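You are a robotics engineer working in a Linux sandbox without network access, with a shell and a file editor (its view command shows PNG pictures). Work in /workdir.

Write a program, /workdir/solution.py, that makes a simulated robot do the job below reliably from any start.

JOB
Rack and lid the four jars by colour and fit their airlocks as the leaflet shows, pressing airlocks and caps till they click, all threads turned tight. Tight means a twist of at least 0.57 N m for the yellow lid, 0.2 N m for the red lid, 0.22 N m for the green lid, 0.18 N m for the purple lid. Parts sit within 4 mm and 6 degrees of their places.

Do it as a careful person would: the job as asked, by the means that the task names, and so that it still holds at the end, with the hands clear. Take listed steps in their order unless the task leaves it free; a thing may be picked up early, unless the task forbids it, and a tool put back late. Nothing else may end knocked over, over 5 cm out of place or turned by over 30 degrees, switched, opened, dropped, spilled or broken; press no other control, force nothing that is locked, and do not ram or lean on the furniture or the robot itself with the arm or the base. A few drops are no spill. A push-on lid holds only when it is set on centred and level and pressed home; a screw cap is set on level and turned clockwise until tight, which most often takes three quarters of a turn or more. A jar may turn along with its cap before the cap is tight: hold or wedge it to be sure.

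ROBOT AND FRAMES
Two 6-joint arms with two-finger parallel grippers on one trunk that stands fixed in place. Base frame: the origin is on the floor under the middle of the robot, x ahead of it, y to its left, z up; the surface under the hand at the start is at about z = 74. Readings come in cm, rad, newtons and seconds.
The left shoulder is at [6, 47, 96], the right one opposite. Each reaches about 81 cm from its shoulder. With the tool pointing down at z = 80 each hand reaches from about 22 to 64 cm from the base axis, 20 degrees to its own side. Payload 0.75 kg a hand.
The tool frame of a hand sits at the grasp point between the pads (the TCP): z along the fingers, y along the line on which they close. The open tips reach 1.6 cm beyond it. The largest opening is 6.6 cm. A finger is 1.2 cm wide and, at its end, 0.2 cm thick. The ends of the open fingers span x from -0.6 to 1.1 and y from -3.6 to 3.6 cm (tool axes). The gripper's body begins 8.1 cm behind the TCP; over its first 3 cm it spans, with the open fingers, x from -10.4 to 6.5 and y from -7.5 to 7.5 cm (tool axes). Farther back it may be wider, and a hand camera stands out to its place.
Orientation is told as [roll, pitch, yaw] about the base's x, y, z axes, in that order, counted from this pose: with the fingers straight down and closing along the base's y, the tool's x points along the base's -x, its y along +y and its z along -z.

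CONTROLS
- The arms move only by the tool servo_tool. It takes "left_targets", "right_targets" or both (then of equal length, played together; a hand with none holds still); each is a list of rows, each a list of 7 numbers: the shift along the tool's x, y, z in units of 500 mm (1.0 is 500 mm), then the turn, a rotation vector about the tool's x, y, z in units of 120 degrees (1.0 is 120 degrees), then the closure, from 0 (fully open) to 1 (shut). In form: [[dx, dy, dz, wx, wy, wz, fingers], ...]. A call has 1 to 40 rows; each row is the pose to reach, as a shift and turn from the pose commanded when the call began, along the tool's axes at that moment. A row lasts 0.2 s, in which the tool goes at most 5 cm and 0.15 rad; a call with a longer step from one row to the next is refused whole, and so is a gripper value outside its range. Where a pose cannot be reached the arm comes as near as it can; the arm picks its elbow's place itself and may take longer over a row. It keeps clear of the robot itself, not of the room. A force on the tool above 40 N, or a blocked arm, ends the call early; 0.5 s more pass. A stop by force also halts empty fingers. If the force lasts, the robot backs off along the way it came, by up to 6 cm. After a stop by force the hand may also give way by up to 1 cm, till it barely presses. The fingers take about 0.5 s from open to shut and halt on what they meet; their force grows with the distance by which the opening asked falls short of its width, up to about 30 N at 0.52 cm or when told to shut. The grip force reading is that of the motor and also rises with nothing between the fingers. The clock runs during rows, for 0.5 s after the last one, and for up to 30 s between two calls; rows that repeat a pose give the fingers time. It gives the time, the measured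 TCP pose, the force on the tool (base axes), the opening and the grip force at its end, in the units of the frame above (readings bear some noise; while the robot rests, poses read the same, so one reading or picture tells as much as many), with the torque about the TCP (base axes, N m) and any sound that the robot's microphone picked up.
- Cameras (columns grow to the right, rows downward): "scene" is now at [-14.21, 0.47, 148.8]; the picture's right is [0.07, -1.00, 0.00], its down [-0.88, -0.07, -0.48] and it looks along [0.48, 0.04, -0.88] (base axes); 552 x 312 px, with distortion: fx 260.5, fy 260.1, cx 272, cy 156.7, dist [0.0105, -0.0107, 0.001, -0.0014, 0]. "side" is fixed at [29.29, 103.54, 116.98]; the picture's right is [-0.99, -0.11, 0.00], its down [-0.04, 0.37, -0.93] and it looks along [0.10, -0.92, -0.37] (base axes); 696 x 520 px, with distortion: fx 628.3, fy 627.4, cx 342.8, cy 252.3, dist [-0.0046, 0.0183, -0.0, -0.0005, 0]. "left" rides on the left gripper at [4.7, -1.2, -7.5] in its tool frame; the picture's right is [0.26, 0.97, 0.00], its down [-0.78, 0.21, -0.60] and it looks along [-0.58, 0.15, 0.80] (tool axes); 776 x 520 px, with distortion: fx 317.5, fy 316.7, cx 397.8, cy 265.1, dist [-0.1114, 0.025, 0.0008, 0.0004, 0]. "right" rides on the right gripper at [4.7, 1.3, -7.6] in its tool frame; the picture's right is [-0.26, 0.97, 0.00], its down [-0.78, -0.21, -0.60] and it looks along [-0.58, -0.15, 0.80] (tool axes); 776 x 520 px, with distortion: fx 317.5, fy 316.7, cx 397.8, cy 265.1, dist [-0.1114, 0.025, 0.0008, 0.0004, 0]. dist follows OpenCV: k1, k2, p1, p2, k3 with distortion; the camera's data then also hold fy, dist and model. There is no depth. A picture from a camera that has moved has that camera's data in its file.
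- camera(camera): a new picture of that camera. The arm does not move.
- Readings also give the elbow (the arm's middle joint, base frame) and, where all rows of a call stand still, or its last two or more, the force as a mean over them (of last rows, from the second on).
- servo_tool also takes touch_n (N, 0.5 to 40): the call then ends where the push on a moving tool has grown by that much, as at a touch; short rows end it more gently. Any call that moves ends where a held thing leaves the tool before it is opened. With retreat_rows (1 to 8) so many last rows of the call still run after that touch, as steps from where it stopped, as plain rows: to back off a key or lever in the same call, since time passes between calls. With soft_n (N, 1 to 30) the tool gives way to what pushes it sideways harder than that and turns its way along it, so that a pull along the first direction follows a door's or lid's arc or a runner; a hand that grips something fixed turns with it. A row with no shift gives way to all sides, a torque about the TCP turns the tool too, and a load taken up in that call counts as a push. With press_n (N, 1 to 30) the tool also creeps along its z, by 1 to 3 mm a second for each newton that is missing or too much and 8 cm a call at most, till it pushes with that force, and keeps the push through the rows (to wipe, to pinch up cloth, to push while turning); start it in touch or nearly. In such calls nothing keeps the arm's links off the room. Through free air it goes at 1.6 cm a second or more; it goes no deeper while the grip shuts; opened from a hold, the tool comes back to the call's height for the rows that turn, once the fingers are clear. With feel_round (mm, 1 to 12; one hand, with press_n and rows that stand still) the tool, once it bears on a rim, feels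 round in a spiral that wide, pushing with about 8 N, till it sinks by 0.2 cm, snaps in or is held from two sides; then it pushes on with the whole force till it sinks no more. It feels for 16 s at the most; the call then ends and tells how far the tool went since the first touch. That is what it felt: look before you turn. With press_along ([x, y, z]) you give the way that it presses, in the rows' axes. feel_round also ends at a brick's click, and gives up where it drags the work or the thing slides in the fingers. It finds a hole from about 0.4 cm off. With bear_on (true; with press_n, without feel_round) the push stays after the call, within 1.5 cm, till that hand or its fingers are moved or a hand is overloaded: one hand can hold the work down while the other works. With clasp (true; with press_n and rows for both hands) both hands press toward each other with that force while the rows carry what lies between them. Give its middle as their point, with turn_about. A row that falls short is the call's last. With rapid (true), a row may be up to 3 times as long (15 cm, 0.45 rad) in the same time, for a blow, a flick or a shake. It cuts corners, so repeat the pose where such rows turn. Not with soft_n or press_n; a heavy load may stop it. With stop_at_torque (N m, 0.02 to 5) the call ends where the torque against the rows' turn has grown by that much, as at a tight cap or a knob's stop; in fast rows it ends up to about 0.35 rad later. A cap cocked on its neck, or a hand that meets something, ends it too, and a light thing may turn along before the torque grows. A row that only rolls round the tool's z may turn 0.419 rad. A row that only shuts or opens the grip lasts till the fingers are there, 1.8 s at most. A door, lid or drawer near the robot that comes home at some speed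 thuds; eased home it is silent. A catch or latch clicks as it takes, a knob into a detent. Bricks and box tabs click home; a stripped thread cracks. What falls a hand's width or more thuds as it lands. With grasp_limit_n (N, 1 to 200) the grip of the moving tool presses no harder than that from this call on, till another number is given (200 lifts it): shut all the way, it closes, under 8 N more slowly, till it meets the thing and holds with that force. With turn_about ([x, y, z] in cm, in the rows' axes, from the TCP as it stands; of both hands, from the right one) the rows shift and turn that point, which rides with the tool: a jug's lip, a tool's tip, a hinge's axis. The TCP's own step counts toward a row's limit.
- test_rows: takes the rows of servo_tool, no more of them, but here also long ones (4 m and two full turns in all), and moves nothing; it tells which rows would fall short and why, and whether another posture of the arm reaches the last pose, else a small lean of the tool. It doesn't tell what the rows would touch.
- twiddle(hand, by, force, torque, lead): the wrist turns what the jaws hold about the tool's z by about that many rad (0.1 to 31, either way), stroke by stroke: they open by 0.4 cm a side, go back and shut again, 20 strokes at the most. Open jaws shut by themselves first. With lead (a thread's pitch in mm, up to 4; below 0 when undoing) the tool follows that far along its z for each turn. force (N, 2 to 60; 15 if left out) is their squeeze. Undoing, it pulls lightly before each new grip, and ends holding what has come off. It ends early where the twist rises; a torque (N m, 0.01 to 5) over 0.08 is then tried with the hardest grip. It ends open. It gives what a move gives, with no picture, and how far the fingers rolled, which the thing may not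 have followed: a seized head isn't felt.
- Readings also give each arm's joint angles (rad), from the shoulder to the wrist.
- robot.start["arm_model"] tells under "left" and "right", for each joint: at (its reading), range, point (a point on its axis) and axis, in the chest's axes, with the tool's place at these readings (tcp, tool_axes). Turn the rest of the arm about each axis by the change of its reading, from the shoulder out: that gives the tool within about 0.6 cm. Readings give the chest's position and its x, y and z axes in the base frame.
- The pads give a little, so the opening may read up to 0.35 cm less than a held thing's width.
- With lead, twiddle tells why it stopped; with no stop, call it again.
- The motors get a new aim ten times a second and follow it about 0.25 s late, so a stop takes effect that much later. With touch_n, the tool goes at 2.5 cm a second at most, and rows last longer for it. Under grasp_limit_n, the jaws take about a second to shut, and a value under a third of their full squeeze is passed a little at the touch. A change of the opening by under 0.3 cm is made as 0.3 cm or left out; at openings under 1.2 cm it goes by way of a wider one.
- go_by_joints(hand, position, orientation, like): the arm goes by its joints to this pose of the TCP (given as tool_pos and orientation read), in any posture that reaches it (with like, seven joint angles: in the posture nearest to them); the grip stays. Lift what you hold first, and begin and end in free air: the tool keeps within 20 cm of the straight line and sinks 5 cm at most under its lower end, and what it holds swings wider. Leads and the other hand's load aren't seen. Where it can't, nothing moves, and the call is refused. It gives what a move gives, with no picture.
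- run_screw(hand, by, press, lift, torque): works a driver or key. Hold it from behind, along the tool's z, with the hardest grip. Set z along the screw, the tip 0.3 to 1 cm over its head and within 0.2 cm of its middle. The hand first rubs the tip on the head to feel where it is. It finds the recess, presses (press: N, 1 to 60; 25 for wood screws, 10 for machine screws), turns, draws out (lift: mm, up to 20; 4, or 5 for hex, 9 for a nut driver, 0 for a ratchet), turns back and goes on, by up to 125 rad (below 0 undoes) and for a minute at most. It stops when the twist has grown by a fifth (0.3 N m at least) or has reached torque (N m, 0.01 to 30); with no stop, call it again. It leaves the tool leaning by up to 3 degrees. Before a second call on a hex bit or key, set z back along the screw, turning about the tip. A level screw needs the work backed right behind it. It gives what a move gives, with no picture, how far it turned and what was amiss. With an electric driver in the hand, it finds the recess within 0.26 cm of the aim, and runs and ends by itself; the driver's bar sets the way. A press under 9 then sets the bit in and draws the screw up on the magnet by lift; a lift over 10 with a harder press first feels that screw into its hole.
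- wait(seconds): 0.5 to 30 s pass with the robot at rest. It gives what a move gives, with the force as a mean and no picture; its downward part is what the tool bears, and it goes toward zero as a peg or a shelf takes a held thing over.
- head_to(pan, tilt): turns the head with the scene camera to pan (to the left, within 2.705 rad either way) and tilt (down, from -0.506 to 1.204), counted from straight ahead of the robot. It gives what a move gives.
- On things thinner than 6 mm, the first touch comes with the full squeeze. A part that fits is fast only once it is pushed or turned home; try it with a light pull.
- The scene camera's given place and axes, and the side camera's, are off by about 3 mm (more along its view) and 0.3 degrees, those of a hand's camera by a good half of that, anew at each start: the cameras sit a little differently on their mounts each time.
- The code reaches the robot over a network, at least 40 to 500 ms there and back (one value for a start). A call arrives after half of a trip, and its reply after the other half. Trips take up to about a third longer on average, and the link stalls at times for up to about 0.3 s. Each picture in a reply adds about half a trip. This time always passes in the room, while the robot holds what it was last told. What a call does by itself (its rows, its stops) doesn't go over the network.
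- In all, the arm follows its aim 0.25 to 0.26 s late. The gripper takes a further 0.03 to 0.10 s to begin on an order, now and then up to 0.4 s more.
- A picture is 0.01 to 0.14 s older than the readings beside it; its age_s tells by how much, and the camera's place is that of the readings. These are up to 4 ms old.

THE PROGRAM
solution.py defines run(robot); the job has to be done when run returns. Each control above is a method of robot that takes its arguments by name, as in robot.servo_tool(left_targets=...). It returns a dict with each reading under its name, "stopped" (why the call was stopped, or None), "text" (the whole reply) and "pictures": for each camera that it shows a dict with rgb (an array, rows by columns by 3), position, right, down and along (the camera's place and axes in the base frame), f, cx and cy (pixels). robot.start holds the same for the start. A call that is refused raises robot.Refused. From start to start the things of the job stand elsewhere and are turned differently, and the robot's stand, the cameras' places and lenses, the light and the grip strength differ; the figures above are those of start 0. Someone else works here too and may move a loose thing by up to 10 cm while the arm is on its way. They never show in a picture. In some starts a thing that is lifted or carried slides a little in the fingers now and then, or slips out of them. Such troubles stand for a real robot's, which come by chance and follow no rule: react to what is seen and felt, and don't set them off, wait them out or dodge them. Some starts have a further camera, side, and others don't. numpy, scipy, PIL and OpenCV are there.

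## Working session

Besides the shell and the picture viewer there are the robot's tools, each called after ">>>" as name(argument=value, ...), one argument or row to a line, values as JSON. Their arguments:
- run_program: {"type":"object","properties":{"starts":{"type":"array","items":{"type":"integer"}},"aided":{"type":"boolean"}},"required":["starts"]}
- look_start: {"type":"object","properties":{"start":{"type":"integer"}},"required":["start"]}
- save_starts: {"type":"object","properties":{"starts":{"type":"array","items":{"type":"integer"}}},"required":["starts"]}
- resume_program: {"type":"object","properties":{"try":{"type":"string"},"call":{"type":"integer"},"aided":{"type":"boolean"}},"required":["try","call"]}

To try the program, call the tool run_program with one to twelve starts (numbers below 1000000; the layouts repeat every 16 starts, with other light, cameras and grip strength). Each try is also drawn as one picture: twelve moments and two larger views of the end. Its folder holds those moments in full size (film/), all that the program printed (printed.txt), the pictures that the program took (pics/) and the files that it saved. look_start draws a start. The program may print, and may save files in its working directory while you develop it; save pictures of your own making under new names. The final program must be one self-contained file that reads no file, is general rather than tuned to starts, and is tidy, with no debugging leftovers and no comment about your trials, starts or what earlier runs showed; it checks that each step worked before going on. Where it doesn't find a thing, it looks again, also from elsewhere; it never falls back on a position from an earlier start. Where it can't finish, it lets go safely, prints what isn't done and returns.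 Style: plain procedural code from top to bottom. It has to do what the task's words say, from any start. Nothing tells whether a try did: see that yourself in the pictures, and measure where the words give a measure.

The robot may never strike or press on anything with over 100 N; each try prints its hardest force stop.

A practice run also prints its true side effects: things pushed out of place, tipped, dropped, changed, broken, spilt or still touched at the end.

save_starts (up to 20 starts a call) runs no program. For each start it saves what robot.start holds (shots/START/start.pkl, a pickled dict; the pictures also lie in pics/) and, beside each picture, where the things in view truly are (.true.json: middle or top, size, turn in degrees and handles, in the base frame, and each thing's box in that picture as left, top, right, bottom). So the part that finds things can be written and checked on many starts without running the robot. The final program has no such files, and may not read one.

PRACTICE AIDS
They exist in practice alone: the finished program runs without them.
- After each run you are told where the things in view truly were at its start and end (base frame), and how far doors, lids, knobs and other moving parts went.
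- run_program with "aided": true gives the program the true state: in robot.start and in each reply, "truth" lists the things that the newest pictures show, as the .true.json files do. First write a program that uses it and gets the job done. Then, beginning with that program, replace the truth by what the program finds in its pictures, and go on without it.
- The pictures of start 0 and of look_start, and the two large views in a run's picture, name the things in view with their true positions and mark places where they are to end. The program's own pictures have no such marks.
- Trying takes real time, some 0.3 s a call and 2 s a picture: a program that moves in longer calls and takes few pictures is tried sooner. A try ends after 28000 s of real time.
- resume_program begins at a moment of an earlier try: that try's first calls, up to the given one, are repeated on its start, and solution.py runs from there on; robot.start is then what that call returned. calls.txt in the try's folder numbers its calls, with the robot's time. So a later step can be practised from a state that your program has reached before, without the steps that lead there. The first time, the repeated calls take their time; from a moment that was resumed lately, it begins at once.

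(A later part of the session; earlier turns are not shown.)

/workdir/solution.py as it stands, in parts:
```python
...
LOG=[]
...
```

>>> run_program(
  starts=[0],
  aided=true,
)

```text
start 0: the program ran to its end; ended at 38 s after 28 calls; force stops 0; side effects: none; picture: runs/003_start0/film.png
truly, at the start (base frame, cm): jar rack middle [41.4, 13.1, 75.8], turned -85.0 degrees; yellow banded jar middle [48.4, 37.2, 80.5], turned -90.0 degrees; blue float middle [42.7, -20.2, 76.7], turned 79.0 degrees; red banded jar middle [49.5, 55.4, 80.5], turned -96.0 degrees; blue float middle [37.7, -18.7, 76.7], turned -24.0 degrees; green banded jar middle [39.6, 52.8, 80.5], turned -90.0 degrees; blue float middle [27.3, -10.5, 76.7], turned 173.0 degrees; purple banded jar middle [48.4, 45.0, 80.5], turned -90.0 degrees; blue float middle [42.5, -29.2, 76.7], turned -116.0 degrees; yellow lid middle [30.8, 45.0, 75.9], turned -90.0 degrees; clear airlock middle [48.1, -12.3, 79.8], turned -90.0 degrees; white dust cap middle [34.1, -12.3, 75.6], turned -90.0 degrees; red lid middle [39.6, 37.2, 75.9], turned -90.0 degrees; clear airlock middle [61.0, -22.1, 75.6], turned 172.0 degrees; white dust cap middle [29.6, -18.1, 75.6], turned -90.0 degrees; green lid middle [30.8, 37.2, 75.9], turned -90.0 degrees
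truly, at the end (base frame, cm): jar rack middle [41.4, 13.1, 75.8], turned -85.0 degrees; yellow banded jar middle [48.4, 37.2, 80.5], turned -90.0 degrees; blue float middle [42.7, -20.2, 76.7], turned 79.0 degrees; red banded jar middle [49.5, 55.4, 80.5], turned -96.0 degrees; blue float middle [38.0, -11.9, 76.7], turned -24.0 degrees; green banded jar middle [39.6, 52.8, 80.5], turned -90.0 degrees; blue float middle [27.3, -10.5, 76.7], turned 173.0 degrees; purple banded jar middle [48.4, 45.0, 80.5], turned -90.0 degrees; blue float middle [42.5, -29.2, 76.7], turned -116.0 degrees; yellow lid middle [30.8, 45.0, 75.9], turned -90.0 degrees; clear airlock middle [48.1, -12.3, 79.8], turned -90.0 degrees; white dust cap middle [34.1, -12.3, 75.6], turned -90.0 degrees; red lid middle [39.6, 37.2, 75.9], turned -90.0 degrees; clear airlock middle [61.0, -22.1, 75.6], turned 172.0 degrees; white dust cap middle [29.6, -18.1, 75.6], turned -90.0 degrees; green lid middle [30.8, 37.2, 75.9], turned -90.0 degrees
/workdir/runs/003_start0
left err [-0.01  0.35 -0.08] [-0.92  0.12 -0.11] [6.7, -1.1, 3.2] 3.9 None [] 2.17
right err [ 0.15 -0.14 -0.07] [ 0.69 -0.12 -0.11] [10.3, 0.5, 4.5] 3.9 None [] 2.17
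[]
cam scene None 0.64
['stopped', 'text', 'taken', 'truth', 'pictures'] taken
left err [-0.33 -0.24 -0.05] [-0.17  0.29 -0.17] [-11.8, 1.5, -2.8] 9.1 None [] 1.88
right err [-0.25 -0.14  0.16] [-0.11  0.11  0.11] [-10.1, -9.8, -4.9] 9.1 None [] 1.88
cam left None 1.21
cam right None 0.96
left err [ 0.58 -0.24  0.21] [-0.11 -0.46  0.23] [5.7, -1.4, 4.4] 12.3 None [] 1.43
right err [ 0.2   0.01 -0.2 ] [-0.29  0.    0.  ] [-17.7, -15.4, -2.3] 12.3 None [] 1.43
cam left None 1.03
cam right None 0.88
left err [0.   0.2  0.12] [-0.11 -0.63 -0.01] [0.6, -0.3, 6.4] 17.1 None [] 2.43
right err [0.09 0.17 0.37] [ 0.   -0.29  0.  ] [3.5, 2.1, 4.7] 17.1 None [] 2.43
cam left None 0.97
cam right None 0.9
left err [-0.12  0.06 -1.05] [ 0.98  1.77 -0.19] [0.6, 0.3, -9.2] 21.9 None [] 2.51
right err [-0.12 -0.17 -1.63] [-1.38  1.2   0.01] [14.1, 12.0, -2.1] 21.9 None [] 2.51
left err [-0.15 -0.47  0.73] [-0.8  -0.57  0.11] [-12.3, -3.5, 0.5] 24.4 None [] 2.49
right err [0.14 0.17 0.11] [-0.11 -0.23 -0.11] [10.8, 10.3, -4.8] 24.4 None [] 2.49
cam left None 1.12
cam right None 0.91
left err [ 0.18  0.25 -1.14] [-0.12  1.2   0.06] [1.1, 0.4, -9.1] 27.7 None [] 1.36
right err [-0.34 -0.16 -0.16] [ 0.52  0.23 -0.  ] [-3.8, -1.1, -7.1] 27.7 None [] 1.37
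cam left None 0.94
cam right None 0.85
left err [-0.15  0.3   1.25] [ 0.58 -1.09 -0.03] [-8.3, 9.3, 4.3] 31.9 None [] 1.81
right err [0.27 0.15 1.31] [ 0.99 -1.04 -0.11] [-25.7, -11.3, -4.2] 31.9 None [] 1.81
cam left None 0.86
cam right None 0.82
cam scene None 0.54
cam side None 0.85
left err [ 0.03 -0.31 -0.11] [-0.   -0.8  -0.11] [-13.6, 8.8, 1.0] 36.9 None [] 1.9
right err [-0.08  0.16  0.47] [-0.04 -0.23  0.38] [3.8, 2.2, 4.0] 36.9 None [] 1.9
cam left None 0.85
cam right None 0.86
cam side None 0.83
```

```bash
cd /workdir; df -h . | tail -1; rm -rf runs/002_start0/log.pkl; cat > mont.py <<'E'
#!/usr/bin/env python3
"""mont.py out cols scale file[:x0,y0,x1,y1] ..."""
import sys
from PIL import Image, ImageDraw
out,cols,sc=sys.argv[1],int(sys.argv[2]),float(sys.argv[3])
ims=[]
for f in sys.argv[4:]:
    n,_,c=f.partition(':')
    im=Image.open(n).convert('RGB')
    if c: im=im.crop(tuple(map(int,c.split(','))))
    im=im.resize((int(im.size[0]*sc),int(im.size[1]*sc)),Image.LANCZOS)
    d=ImageDraw.Draw(im); t=n.split('/')[-1][:-4]; d.rectangle((0,0,6*len(t)+4,12),fill=(0,0,0)); d.text((2,0),t,fill=(255,255,0))
    ims.append(im)
w=max(i.size[0] for i in ims);h=max(i.size[1] for i in ims)
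W=Image.new('RGB',(w*min(cols,len(ims)),h*((len(ims)+cols-1)//cols)))
for k,i in enumerate(ims): W.paste(i,((k%cols)*w,(k//cols)*h))
W.save('/workdir/v/'+out+'.png')
E
chmod +x mont.py; cd runs/003_start0/pics; ls *.png; ../../../mont.py a 2 1 005_left.png 006_right.png 008_left.png 009_right.png 011_left.png 012_right.png 015_left.png 016_right.png; ../../../mont.py b 2 1 018_left.png 019_right.png 021_left.png 022_right.png 024_side.png 026_left.png 027_right.png 028_side.png
```

```text
/dev/vda        252G  1.5G   80G   2% /
000_left.png
000_right.png
000_scene.png
000_side.png
004_scene.png
006_left.png
007_right.png
010_left.png
011_right.png
013_left.png
015_right.png
019_left.png
020_right.png
022_left.png
023_right.png
026_left.png
027_right.png
028_scene.png
029_side.png
031_left.png
032_right.png
033_side.pngTraceback (most recent call last):
  File "/workdir/runs/003_start0/pics/../../../mont.py", line 9, in <module>
    im=Image.open(n).convert('RGB')
       ~~~~~~~~~~^^^
    fp = builtins.open(filename, "rb")
FileNotFoundError: [Errno 2] No such file or directory: '005_left.png'
Traceback (most recent call last):
  File "/workdir/runs/003_start0/pics/../../../mont.py", line 9, in <module>
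    im=Image.open(n).convert('RGB')
       ~~~~~~~~~~^^^
FileNotFoundError: [Errno 2] No such file or directory: '018_left.png'
```

View /workdir/v/a.png

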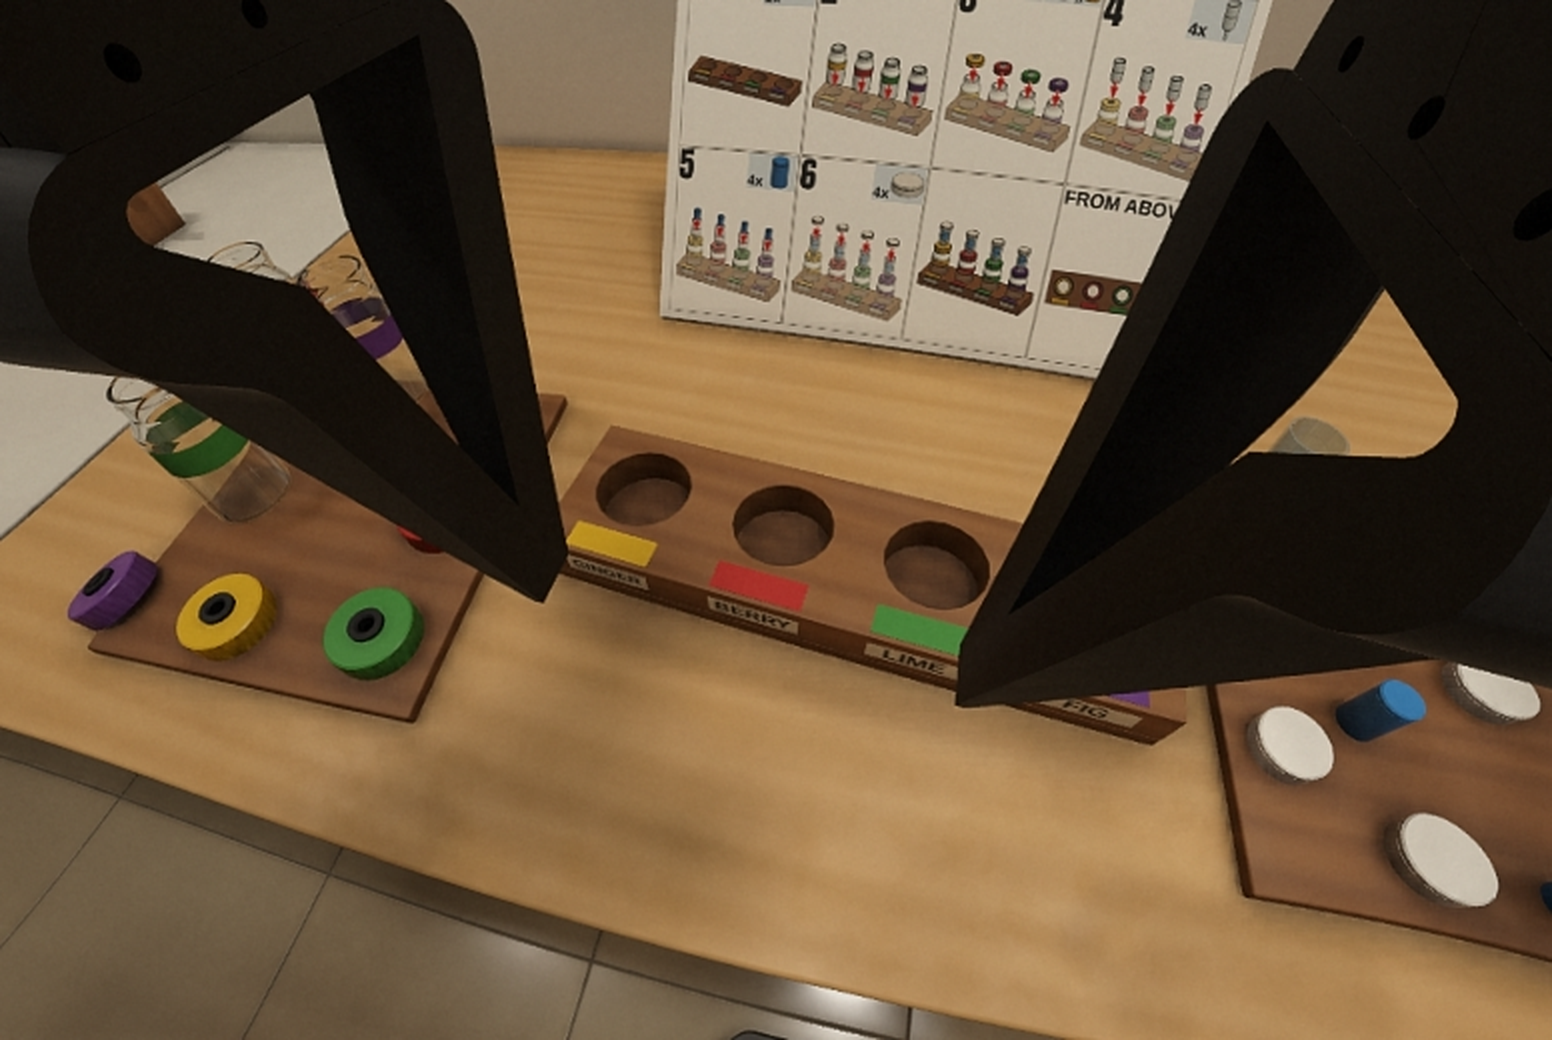

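View /workdir/v/b.png

```text
The path /workdir/v/b.png does not exist. Please provide a valid path.
```

```bash
cd /workdir/runs/003_start0/pics; ../../../mont.py a 2 1 010_left.png 011_right.png 013_left.png 015_right.png 019_left.png 020_right.png; ../../../mont.py b 2 1 022_left.png 026_left.png 031_left.png 032_right.png 029_side.png 033_side.png
```

```text
(no output)
```

View /workdir/v/a.png

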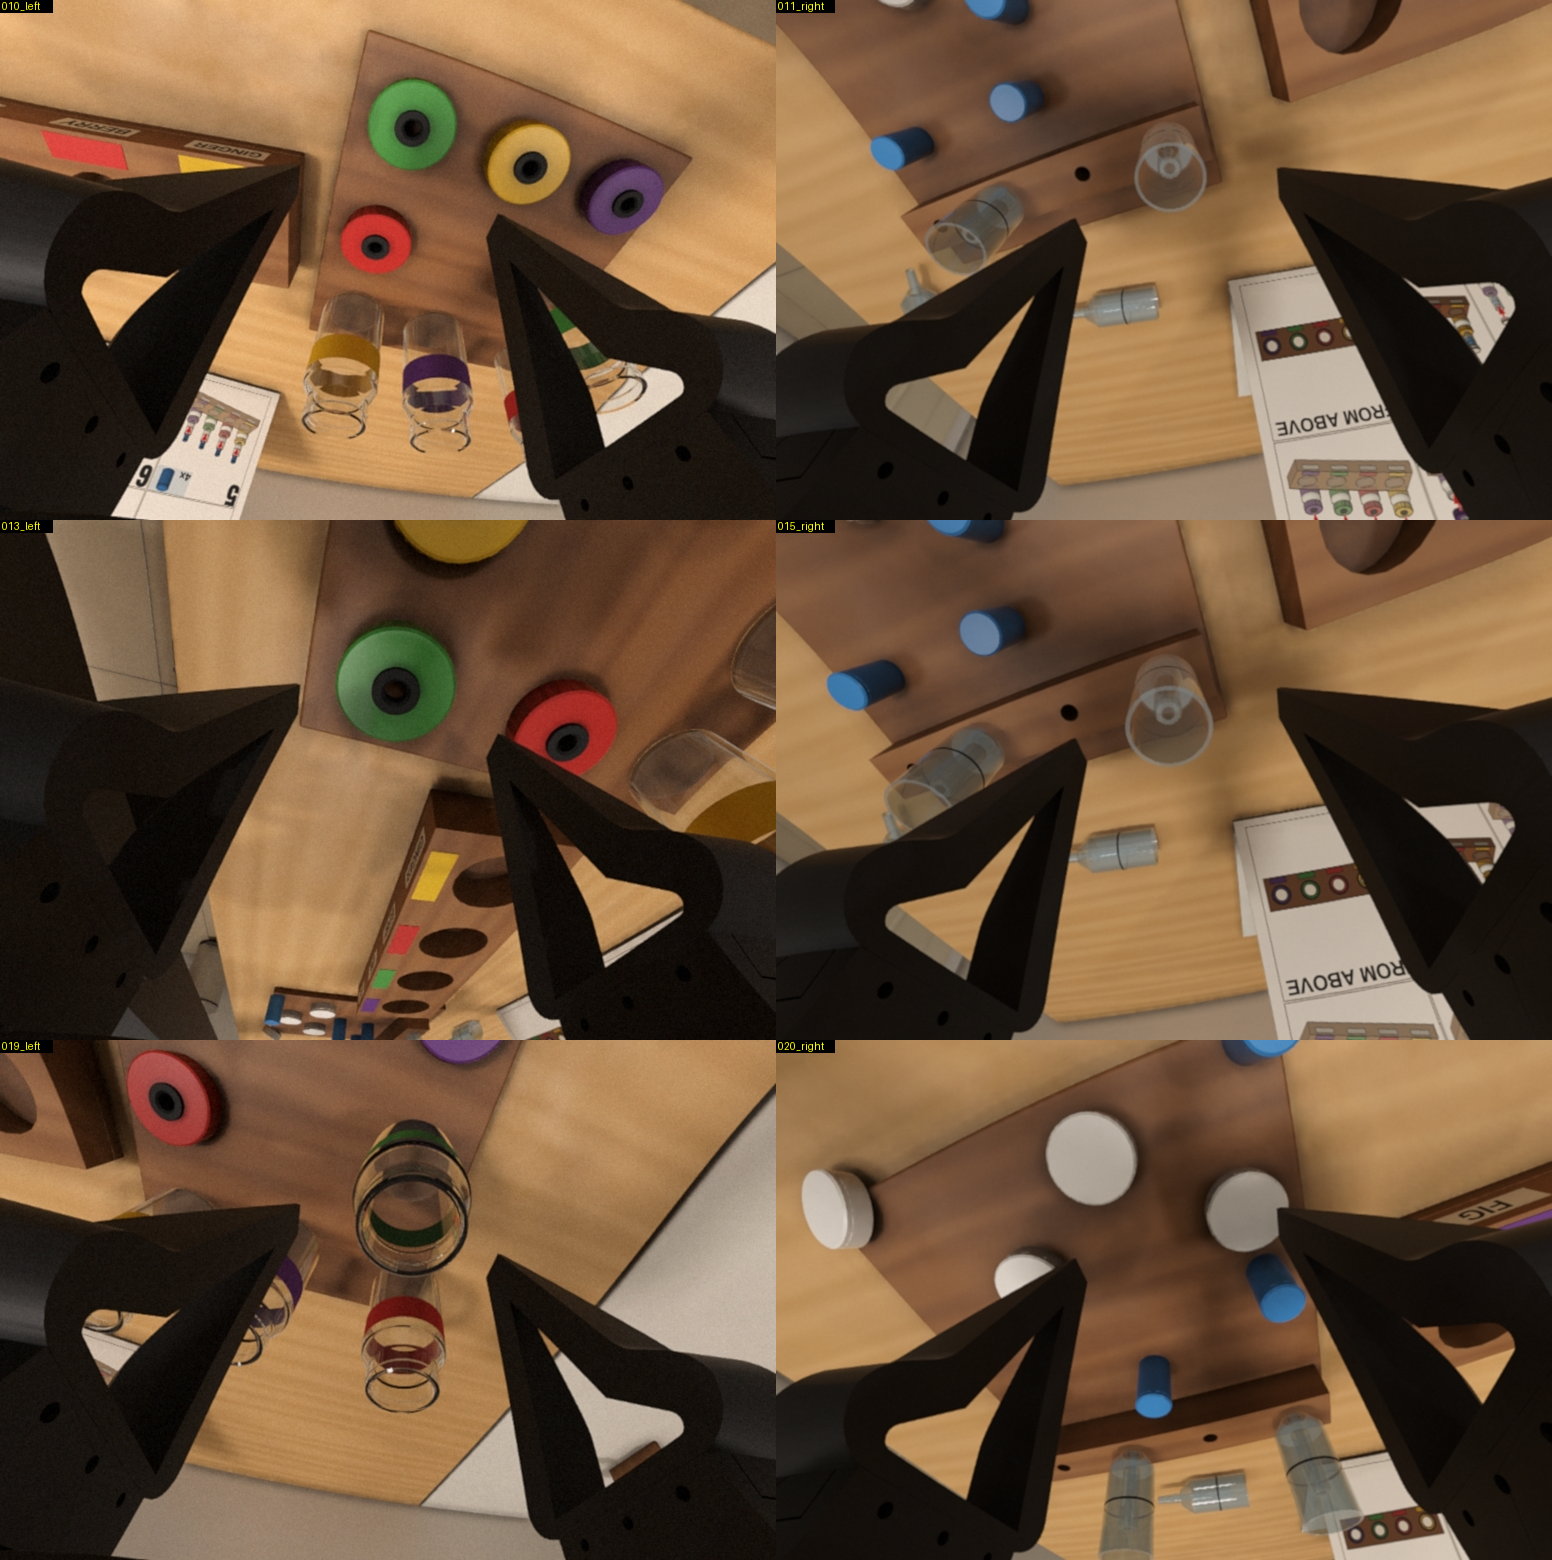

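View /workdir/v/b.png

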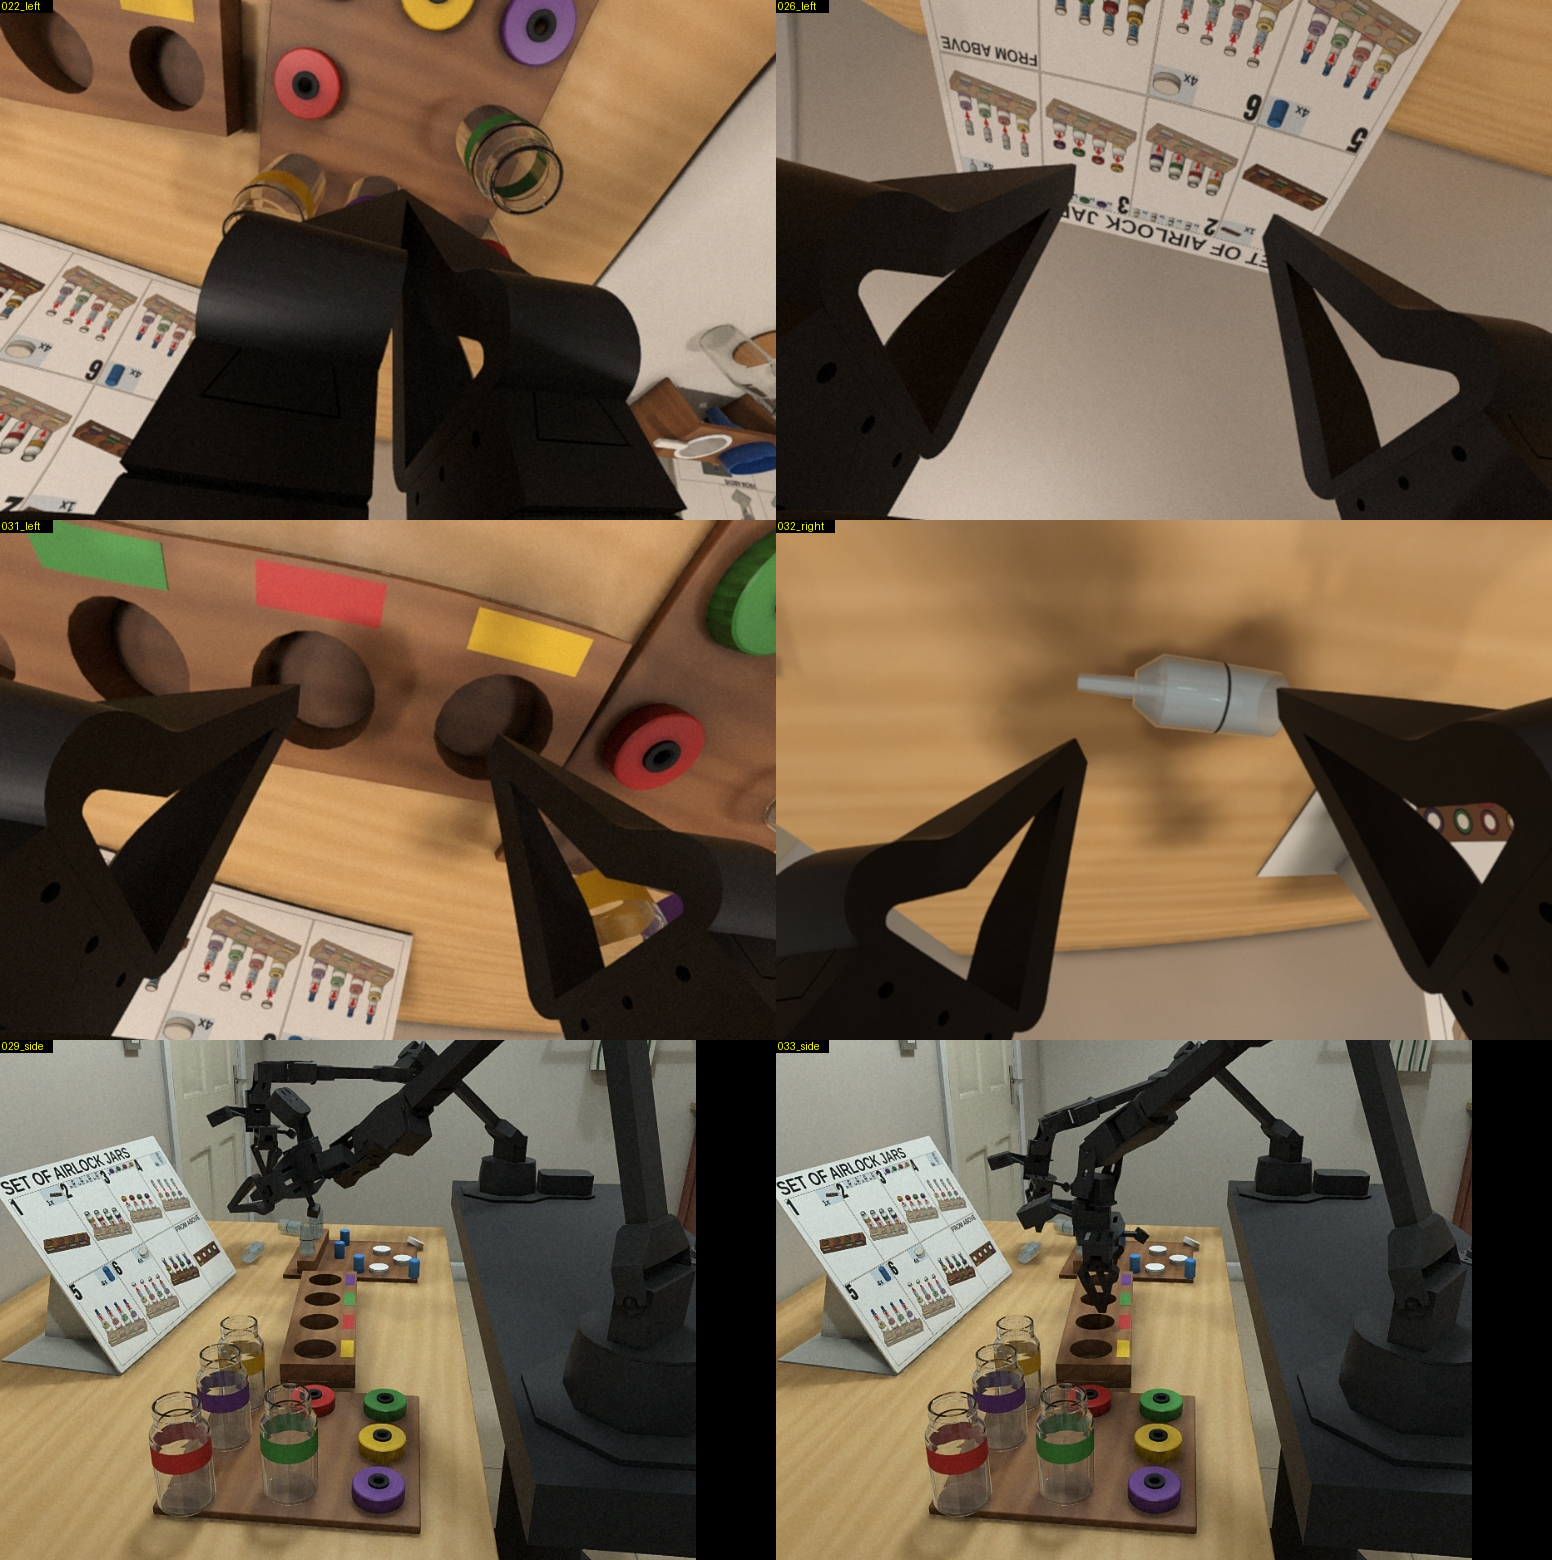

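```bash
cd /workdir; cat > boxpose.py <<'E'
import pickle, numpy as np, sys
from scipy.spatial.transform import Rotation as Rot
from scipy.optimize import least_squares
np.set_printoptions(precision=2,suppress=True,linewidth=170)
def rot(v): return Rot.from_rotvec(v).as_matrix()
def proj(p,C,R,X):
    q=(X-C)@R; x=q[...,0]/q[...,2]; y=q[...,1]/q[...,2]; k1,k2,p1,p2,k3=p['dist']; r2=x*x+y*y
    g=1+k1*r2+k2*r2*r2
    return np.stack([p['f']*(x*g+2*p1*x*y+p2*(r2+2*x*x))+p['cx'],p['fy']*(y*g+p1*(r2+2*y*y)+2*p2*x*y)+p['cy']],-1)
a=np.linspace(0,2*np.pi,48,endpoint=False)
PROF={'lid':[(2.6,-.95),(2.6,.65),(1,.95)],'float':[(1.1,-1.7),(1.1,1.7)],'cap':[(1.9,-.6),(1.9,.6)],'jar':[(2.8,-5.5),(2.8,3.3),(2.3,5.5)],'airlock':[(.4,-4.5),(1.6,-.5),(1.6,4.5)]}
def pts(t):
    k=t['name'].split()[-1]
    if k=='rack':
        c=np.array([[i*18,j*5,l*1.8] for i in np.linspace(-1,1,2) for j in(-1,1) for l in(-1,1)])@rot([0,0,np.radians(t['yaw'])]).T
        return c+t['centre']
    return np.concatenate([np.c_[r*np.cos(a),r*np.sin(a),0*a+z] for r,z in PROF[k]])+t['centre']
def fit(p,truth,verbose=False):
    C=np.array(p['position']);R=np.array([p['right'],p['down'],p['along']]).T
    H,W=p['rgb'].shape[:2]
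    T=[t for t in truth if t['tilt']==0 and 'box' in t and t['box'][0]>1 and t['box'][1]>1 and t['box'][2]<W-2 and t['box'][3]<H-2]
    def res(x):
        o=[]
        for t in T:
            u=proj(p,C+x[:3],rot(x[3:])@R,pts(t)); o.append(np.r_[u.min(0),u.max(0)]-t['box'])
        return np.concatenate(o+[x[:3]*.3,x[3:]*5])
    s=least_squares(res,np.zeros(6),loss='soft_l1')
    if verbose:
        for t,r in zip(T,s.fun[:-6].reshape(-1,4)): print('    ',t['name'],t['box'],r)
    return s.x,len(T),np.std(s.fun)
if __name__=='__main__':
    L=pickle.load(open(sys.argv[1],'rb'))
    for i,(tag,r) in enumerate(L):
        if tag in('left','right','side','scene'):
            x,n,e=fit(r['pictures'][tag],r['truth'],i in(8,9))
            print(i,tag,r['pictures'][tag]['position'],x[:3],np.degrees(x[3:]),n,round(e,2))
    print(L[8][1]['truth'][:2], L[7][1].get('truth','none')[:1]); print(L[7][1]['text']); print([k for k in L[7][1]])
E
python3 boxpose.py runs/003_start0/log.pkl
```

```text
3 scene [-13.18   0.76 150.01] [0. 0. 0.] [0. 0. 0.] 0 0.0
5 left [ 35.04  43.47 107.47] [0. 0. 0.] [0. 0. 0.] 0 0.0
6 right [ 35.1  -20.94 107.65] [0. 0. 0.] [0. 0. 0.] 0 0.0
8 left [26.62 35.62 95.68] [0. 0. 0.] [0. 0. 0.] 0 0.0
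9 right [ 43.65 -11.05  97.28] [0. 0. 0.] [0. 0. 0.] 0 0.0
11 left [29.49 42.07 89.6 ] [0. 0. 0.] [0. 0. 0.] 0 0.0
12 right [ 43.48 -10.97  94.27] [0. 0. 0.] [0. 0. 0.] 0 0.0
15 left [34.68 51.12 97.23] [0. 0. 0.] [0. 0. 0.] 0 0.0
16 right [ 28.45 -14.65  89.6 ] [0. 0. 0.] [0. 0. 0.] 0 0.0
18 left [ 35.25  43.9  103.48] [0. 0. 0.] [0. 0. 0.] 0 0.0
19 right [ 35.04 -15.   104.39] [0. 0. 0.] [0. 0. 0.] 0 0.0
21 left [43.04 17.29 94.99] [0. 0. 0.] [0. 0. 0.] 0 0.0
22 right [ 53.35 -23.47  98.72] [0. 0. 0.] [0. 0. 0.] 0 0.0
23 scene [-13.18   0.76 150.01] [0. 0. 0.] [0. 0. 0.] 0 0.0
24 side [ 29.29 103.54 116.98] [0. 0. 0.] [0. 0. 0.] 0 0.0
26 left [35.24 20.37 91.35] [0. 0. 0.] [0. 0. 0.] 0 0.0
27 right [ 53.95 -23.83  87.95] [0. 0. 0.] [0. 0. 0.] 0 0.0
28 side [ 29.29 103.54 116.98] [0. 0. 0.] [0. 0. 0.] 0 0.0
[{'name': 'jar rack', 'centre': [41.4, 13.1, 75.8], 'size': [36.0, 10.0, 3.6], 'yaw': -85.0, 'tilt': 0, 'foot_top_z': [74.0, 77.6]}, {'name': 'yellow banded jar', 'centre': [48.4, 37.2, 80.5], 'size': [5.6, 5.6, 11.0], 'yaw': -90.0, 'tilt': 0, 'foot_top_z': [75.0, 86.0]}] [{'name': 'jar rack', 'centre': [41.4, 13.1, 75.8], 'size': [36.0, 10.0, 3.6], 'yaw': -85.0, 'tilt': 0, 'foot_top_z': [74.0, 77.6]}]
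t: 12.3
left_tool_pos: [31.38, 36.96, 88.21]
left_orientation: [-0.002, -0.008, 0.004]
left_ft_force: [5.7, -1.4, 4.4]
left_wrist_torque: [0.04, 0.4, 0.07]
left_grip_width: 6.59
left_finger_force: 0.1
left_joint angles: [0.379, -0.087, 0.0, 2.311, -0.002, 0.911, 0.38]
left_elbow: [9.11, 45.8, 126.4]
right_tool_pos: [48.3, -12.29, 89.8]
right_orientation: [-0.005, 0.0, 0.0]
right_ft_force: [-17.7, -15.4, -2.3]
right_wrist_torque: [0.25, -0.17, 0.0]
right_grip_width: 6.59
right_finger_force: 0.0
right_joint angles: [0.688, 0.763, 0.0, 0.935, -0.002, 1.449, 0.688]
right_elbow: [25.32, -31.09, 113.62]
left joints allow a turn about the tool's z of: [3.316, -2.618]
right joints allow a turn about the tool's z of: [2.269, -3.665]
chest position: [0.0, 0.0, 96.0]
chest axes: [[1.0, 0.0, 0.0], [0.0, 1.0, 0.0], [0.0, 0.0, 1.0]]
head pan, tilt: [0.101, 0.899]
['stopped', 'text', 't', 'left_tool_pos', 'left_orientation', 'left_ft_force', 'left_wrist_torque', 'left_grip_width', 'left_finger_force', 'left_joint angles', 'left_elbow', 'right_tool_pos', 'right_orientation', 'right_ft_force', 'right_wrist_torque', 'right_grip_width', 'right_finger_force', 'right_joint angles', 'right_elbow', "left joints allow a turn about the tool's z of", "right joints allow a turn about the tool's z of", 'chest position', 'chest axes', 'head pan, tilt', 'truth', 'pictures']
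```

```bash
cd /workdir; cat > t1.py <<'E'
from boxpose import *
import json
for s in range(16):
    st=pickle.load(open(f'shots/{s}/start.pkl','rb'))
    for c in ('left','right','scene'):
        p=st['pictures'][c]
        x,n,e=fit(p,json.load(open(f'shots/{s}/pics/000_{c}.true.json'))['things'],s==0 and c=='left')
        d=''
        if c!='scene':
            t=np.array(st[c+'_tool_pos']); d=p['position']+x[:3]+rot(x[3:])@(t-p['position'])-t
        print(s,c,x[:3],np.degrees(x[3:]),n,round(e,2),'tcp',d)
E
python3 t1.py
```

```text
     jar rack [289, 152, 565, 263] [0.9  0.2  0.22 6.32]
     yellow banded jar [537, 289, 588, 346] [ -4.93 -18.35   5.37  -1.78]
     blue float [161, 155, 193, 174] [ 0.07  0.07 -0.72  6.12]
     blue float [168, 120, 202, 145] [ 0.12 -0.67 -0.97 -0.72]
     green banded jar [639, 250, 720, 317] [-1.16 -0.85  0.06  3.66]
     blue float [237, 40, 270, 66] [ 0.17  0.8  -0.17 -1.26]
     blue float [91, 139, 128, 164] [ 0.75  0.12 -0.14 -0.38]
     yellow lid [635, 186, 679, 226] [ 1.38  1.45  0.16 -0.96]
     white dust cap [222, 93, 259, 129] [ 0.4   0.72 -1.34 -0.4 ]
     red lid [561, 226, 600, 260] [ 0.08 -0.24 -0.09  0.59]
     white dust cap [170, 38, 212, 80] [ 1.29  1.92 -1.84 -1.9 ]
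     green lid [593, 170, 638, 212] [ 0.49  1.2  -1.11 -1.02]
0 left [-0.47  0.22  0.52] [-1.36  0.56  0.19] 12 3.09 tcp [-0.55  0.06  0.44]
0 right [ 0.35 -0.37  0.9 ] [ 3.43  3.33 -1.96] 6 0.43 tcp [-0.14 -0.06  0.59]
0 scene [0.2  0.08 0.04] [-0.35  0.46 -0.39] 15 0.57 tcp 
1 left [-1.87  0.12 -1.33] [ 1.03 -7.1   2.33] 8 14.99 tcp [-1.04  0.45 -0.67]
1 right [ 0.29  0.32 -0.14] [ 0.7  -0.73 -0.47] 6 1.19 tcp [ 0.38  0.37 -0.1 ]
1 scene [ 1.46 -0.08  0.69] [ 0.33  1.05 -0.08] 14 0.64 tcp 
2 left [ 0.25  0.11 -0.15] [ 0.82 -0.88 -2.2 ] 11 11.27 tcp [ 0.42  0.03 -0.06]
2 right [0.23 0.64 0.01] [-1.24  0.72 -2.63] 5 0.57 tcp [ 0.07  0.27 -0.01]
2 scene [-0.04 -0.24 -0.06] [ 0.27 -0.24  0.05] 15 1.34 tcp 
3 left [ 0.21  0.3  -0.32] [ 2.49 -0.05 -2.37] 10 14.02 tcp [ 0.27  0.43 -0.26]
3 right [ 1.86 -0.52  1.36] [1.71 3.44 3.58] 6 1.23 tcp [ 1.47 -0.01  1.06]
3 scene [1.62 0.41 0.98] [-0.3   0.98 -0.23] 14 0.82 tcp 
4 left [-0.55 -0.07 -0.1 ] [-0.67 -2.31 -3.43] 11 11.39 tcp [-0.18 -0.45  0.08]
4 right [-0.31  0.45 -0.34] [-3.93 -1.74 -2.25] 6 0.64 tcp [-0.15 -0.25 -0.08]
4 scene [ 0.34 -0.26  1.12] [0.66 0.48 0.05] 14 1.47 tcp 
5 left [ 0.36 -0.02  0.09] [ 2.01 -0.43  1.18] 10 6.07 tcp [0.39 0.34 0.17]
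5 right [ 2.36 -0.53  1.03] [-0.14  2.37  0.07] 8 3.64 tcp [ 2.05 -0.54  0.84]
5 scene [ 0.83 -0.41  0.43] [0.21 0.52 0.17] 15 1.06 tcp 
6 left [ 0.39 -0.22  0.28] [0.26 1.09 1.26] 11 19.27 tcp [ 0.22 -0.08  0.2 ]
6 right [1.71 0.53 0.9 ] [ 1.75  2.22 -5.15] 7 1.49 tcp [1.29 0.37 0.68]
6 scene [0.74 0.09 0.42] [ 0.12  0.77 -0.  ] 14 3.77 tcp 
7 left [-0.88  0.16 -0.24] [ 0.45 -4.53 -5.65] 10 10.46 tcp [-0.18 -0.28  0.17]
7 right [0.53 0.42 0.57] [ 2.   -0.46 -0.94] 7 1.02 tcp [0.57 0.61 0.57]
7 scene [ 0.04 -0.68  0.88] [0.66 0.16 0.44] 14 1.07 tcp 
8 left [-0.3   0.31 -0.35] [ 2.66 -3.87  1.17] 9 13.35 tcp [0.16 0.75 0.06]
8 right [-0.23  0.47  0.02] [ 1.23 -1.   -0.3 ] 8 2.49 tcp [-0.11  0.61  0.07]
8 scene [1.37 0.2  1.45] [-0.  1.  0.] 15 0.59 tcp 
9 left [-0.1   0.99  0.58] [-0.71  3.61 -1.12] 12 5.65 tcp [-0.56  0.81  0.29]
9 right [0.12 0.16 0.29] [-1.84 -0.91  2.22] 6 0.89 tcp [0.29 0.11 0.41]
9 scene [ 1.12 -0.44  0.73] [ 0.08  0.53 -0.2 ] 16 1.39 tcp 
10 left [-0.87  0.02 -0.31] [-2.31 -1.02  2.33] 10 10.74 tcp [-0.79 -0.09 -0.28]
10 right [-0.7   0.4  -0.23] [-2.98 -3.31  1.96] 4 5.35 tcp [-0.22  0.18  0.12]
10 scene [0.76 0.24 0.71] [-0.2   1.11  0.15] 15 0.56 tcp 
11 left [ 0.23  0.49 -0.1 ] [ 2.05  0.25 -2.9 ] 8 6.81 tcp [ 0.27  0.52 -0.07]
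11 right [0.86 1.54 0.38] [-4.77  0.63  1.71] 5 5.76 tcp [0.82 1.06 0.45]
11 scene [1.25 0.77 0.37] [-0.67  0.77  0.13] 13 1.31 tcp 
12 left [-0.03  0.73  0.08] [-2.63  1.19 -4.7 ] 11 16.34 tcp [-0.11  0.01 -0.06]
12 right [ 0.21 -0.8   0.06] [ 0.77  2.07 -0.26] 7 5.57 tcp [-0.07 -0.72 -0.12]
12 scene [1.5  0.41 0.98] [ 0.03  0.94 -0.29] 14 1.53 tcp 
13 left [-0.27  0.17 -0.34] [ 2.46 -1.09 -1.51] 8 13.66 tcp [-0.09  0.36 -0.19]
13 right [-0.01  0.41  0.25] [-1.12  0.69  0.6 ] 4 0.82 tcp [-0.09  0.31  0.22]
13 scene [1.19 1.07 0.13] [-0.88  0.64  0.  ] 15 2.82 tcp 
14 left [-1.26  0.32 -0.48] [-0.36 -4.89  1.73] 9 15.61 tcp [-0.68  0.42 -0.06]
14 right [ 2.33 -0.53  0.53] [ 2.27  3.9  -0.62] 6 0.6 tcp [ 1.79 -0.28  0.18]
14 scene [ 1.39 -0.33  0.83] [0.19 1.11 0.06] 14 4.19 tcp 
15 left [-0.88  0.13 -0.82] [ 3.48 -3.5  -2.78] 9 13.44 tcp [-0.36  0.35 -0.44]
15 right [0.66 1.03 0.01] [-1.82 -0.96 -1.7 ] 6 1.31 tcp [0.74 0.65 0.13]
15 scene [ 1.86 -0.91  1.  ] [-0.04  1.43  0.17] 15 1.2 tcp 
```

```bash
cd /workdir; cat > src/k.py <<'E'
import numpy as np, pickle, time, os
from scipy.spatial.transform import Rotation as Rot
np.set_printoptions(precision=2,suppress=True,linewidth=170)
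R0=np.diag([-1.,1,-1])
def rot(v): return Rot.from_rotvec(v).as_matrix()
def rv(R): return Rot.from_matrix(R).as_rotvec()
def Rof(o): return Rot.from_euler('xyz',o).as_matrix()@R0
def Rz(a): return rot([0,0,a])
def Ry(a): return rot([0,a,0])
def Rx(a): return rot([a,0,0])
D=np.radians
SH={'left':np.array([6,47,96.]),'right':np.array([6,-47,96.])}
SG={'left':np.array([-1,1,1,-1,1,-1]),'right':np.ones(6)}
LO=np.array([-3.05,-1.815,.035,-3.05,-1.83,-3.05]);HI=np.array([3.05,1.22,3.1,3.05,2.199,3.05])
def joints(r,h): return np.array(r[h+'_joint angles'])[[0,1,3,4,5,6]]*SG[h]
def fk(h,q,full=False):
    p=SH[h].copy();R=np.eye(3);P=[];A=[]
    for a,ax,l in zip(q,(2,1,1,2,1,2),([0,0,0],[5.95,0,30],[0,0,20],[0,0,10],[0,0,10.48],[0,0,9.5])):
        P.append(p);A.append(R[:,ax]);R=R@rot(np.eye(3)[ax]*a);p=p+R@l
    if full: return p,R,np.array(P),np.array(A)
    return p,R
def jac(h,q):
    p,R,P,A=fk(h,q,True); return np.r_[np.cross(A,p-P).T,A.T]
def ik(h,p,R,near=None):
    w=p-19.98*R[:,2]-SH[h]; q1=np.arctan2(w[1],w[0]); r=np.hypot(*w[:2]); d=np.linalg.norm(w); a=np.hypot(5.95,30); b=30
    c=(d*d-a*a-b*b)/(2*a*b)
    if abs(c)>1: return None
    e=np.arccos(c); off=np.arctan2(5.95,30)
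    q2=np.arctan2(r,w[2])-np.arctan2(b*np.sin(e),a+b*c)-off; q3=e+off
    M=(Rz(q1)@Ry(q2+q3)).T@R
    q5=np.arccos(np.clip(M[2,2],-1,1)); q4=np.arctan2(M[1,2],M[0,2]); q6=np.arctan2(M[2,1],-M[2,0])
    q=np.array([q1,q2,q3,q4,q5,q6])
    if near is not None:
        f=q.copy(); f[3]-=np.pi*np.sign(q4); f[5]-=np.pi*np.sign(q6); f[4]*=-1
        if abs(f-near).sum()<abs(q-near).sum(): q=f
    return q
def ok(q): return q is not None and (q>LO+.05).all() and (q<HI-.05).all()
E
cat src/k.py > solution.py; cat >> solution.py <<'E'
S={};LOG=[];CMD={}
def cam(robot,c):
    r=robot.camera(camera=c); LOG.append((c,dict(r),S['r'])); return r
def jmove(robot,Q,hold=2,sp=1.):
    n=1;q0={}
    for h in Q:
        q0[h]=ik(h,*CMD[h],near=joints(S['r'],h))
        ps=[fk(h,q0[h]+(Q[h]-q0[h])*s) for s in np.linspace(0,1,11)]
        n=max(n,int(np.ceil(10/sp*max(max(np.linalg.norm(a[0]-b[0])/3.5,np.linalg.norm(rv(a[1].T@b[1]))/.13) for a,b in zip(ps,ps[1:])))))
    ss=[min(1,(i+1)/n) for i in range(n+hold)]
    for k in range(0,len(ss),16):
        kw={}
        for h in Q:
            p0,Rc=CMD[h]; rows=[]
            for s in ss[k:k+16]:
                p,R=fk(h,q0[h]+(Q[h]-q0[h])*s); rows.append([*(Rc.T@(p-p0)/50),*(rv(Rc.T@R)/D(120)),0])
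            kw[h+'_targets']=rows; CMD[h]=(p,R)
        S['r']=r=robot.servo_tool(**kw)
        if r['stopped'] or 'reach' in r['text']: print(r['stopped'],[l for l in r['text'].split('\n') if 'reach' in l])
    LOG.append(('move',dict(r),dict(CMD)))
def run(robot):
    S['r']=r=robot.start; LOG.append(('start',dict(r),None)); t0=time.time()
    rack=np.array(r['truth'][0]['centre']); rng=np.random.default_rng(int(rack[0]*10))
    for h,s in(('left',1),('right',-1)):
        S['r']=r=robot.go_by_joints(hand=h,position=[28,50*s,105],orientation=[0,0,0]); CMD[h]=(np.array([28,50*s,105.]),R0)
        print(r[h+'_tool_pos'],r[h+'_orientation'],r['t'])
    LOG.append(('move',dict(r),dict(CMD)))
    robot.head_to(pan=0.1,tilt=0.9); cam(robot,'scene'); cam(robot,'side')
    for i in range(22):
        Q={}
        for h,s in(('left',1),('right',-1)):
            while True:
                inner=(i%2==0)==(s>0)
                p=np.array([rack[0]+rng.uniform(-14,2),s*(rng.uniform(3,22) if inner else rng.uniform(27,38))+rack[1]*.4,rng.uniform(91,98)])
                R=Rz(-s*D(rng.uniform(-40,110)))@Ry(-D(rng.uniform(-15,30)))@Rx(D(rng.uniform(-15,15)))@R0
                q=ik(h,p,R)
                if ok(q) and q[2]>.5: break
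            Q[h]=q
        jmove(robot,Q); cam(robot,'left'); cam(robot,'right')
        for k in range(2):
            Q={h:Q[h]+rng.normal(size=6)*.015 for h in Q}; jmove(robot,Q)
        if i%4==0: cam(robot,'left'); cam(robot,'right')
    print(time.time()-t0)
    pickle.dump(LOG,open('log.pkl','wb'))
E
```

```text
(no output)
```

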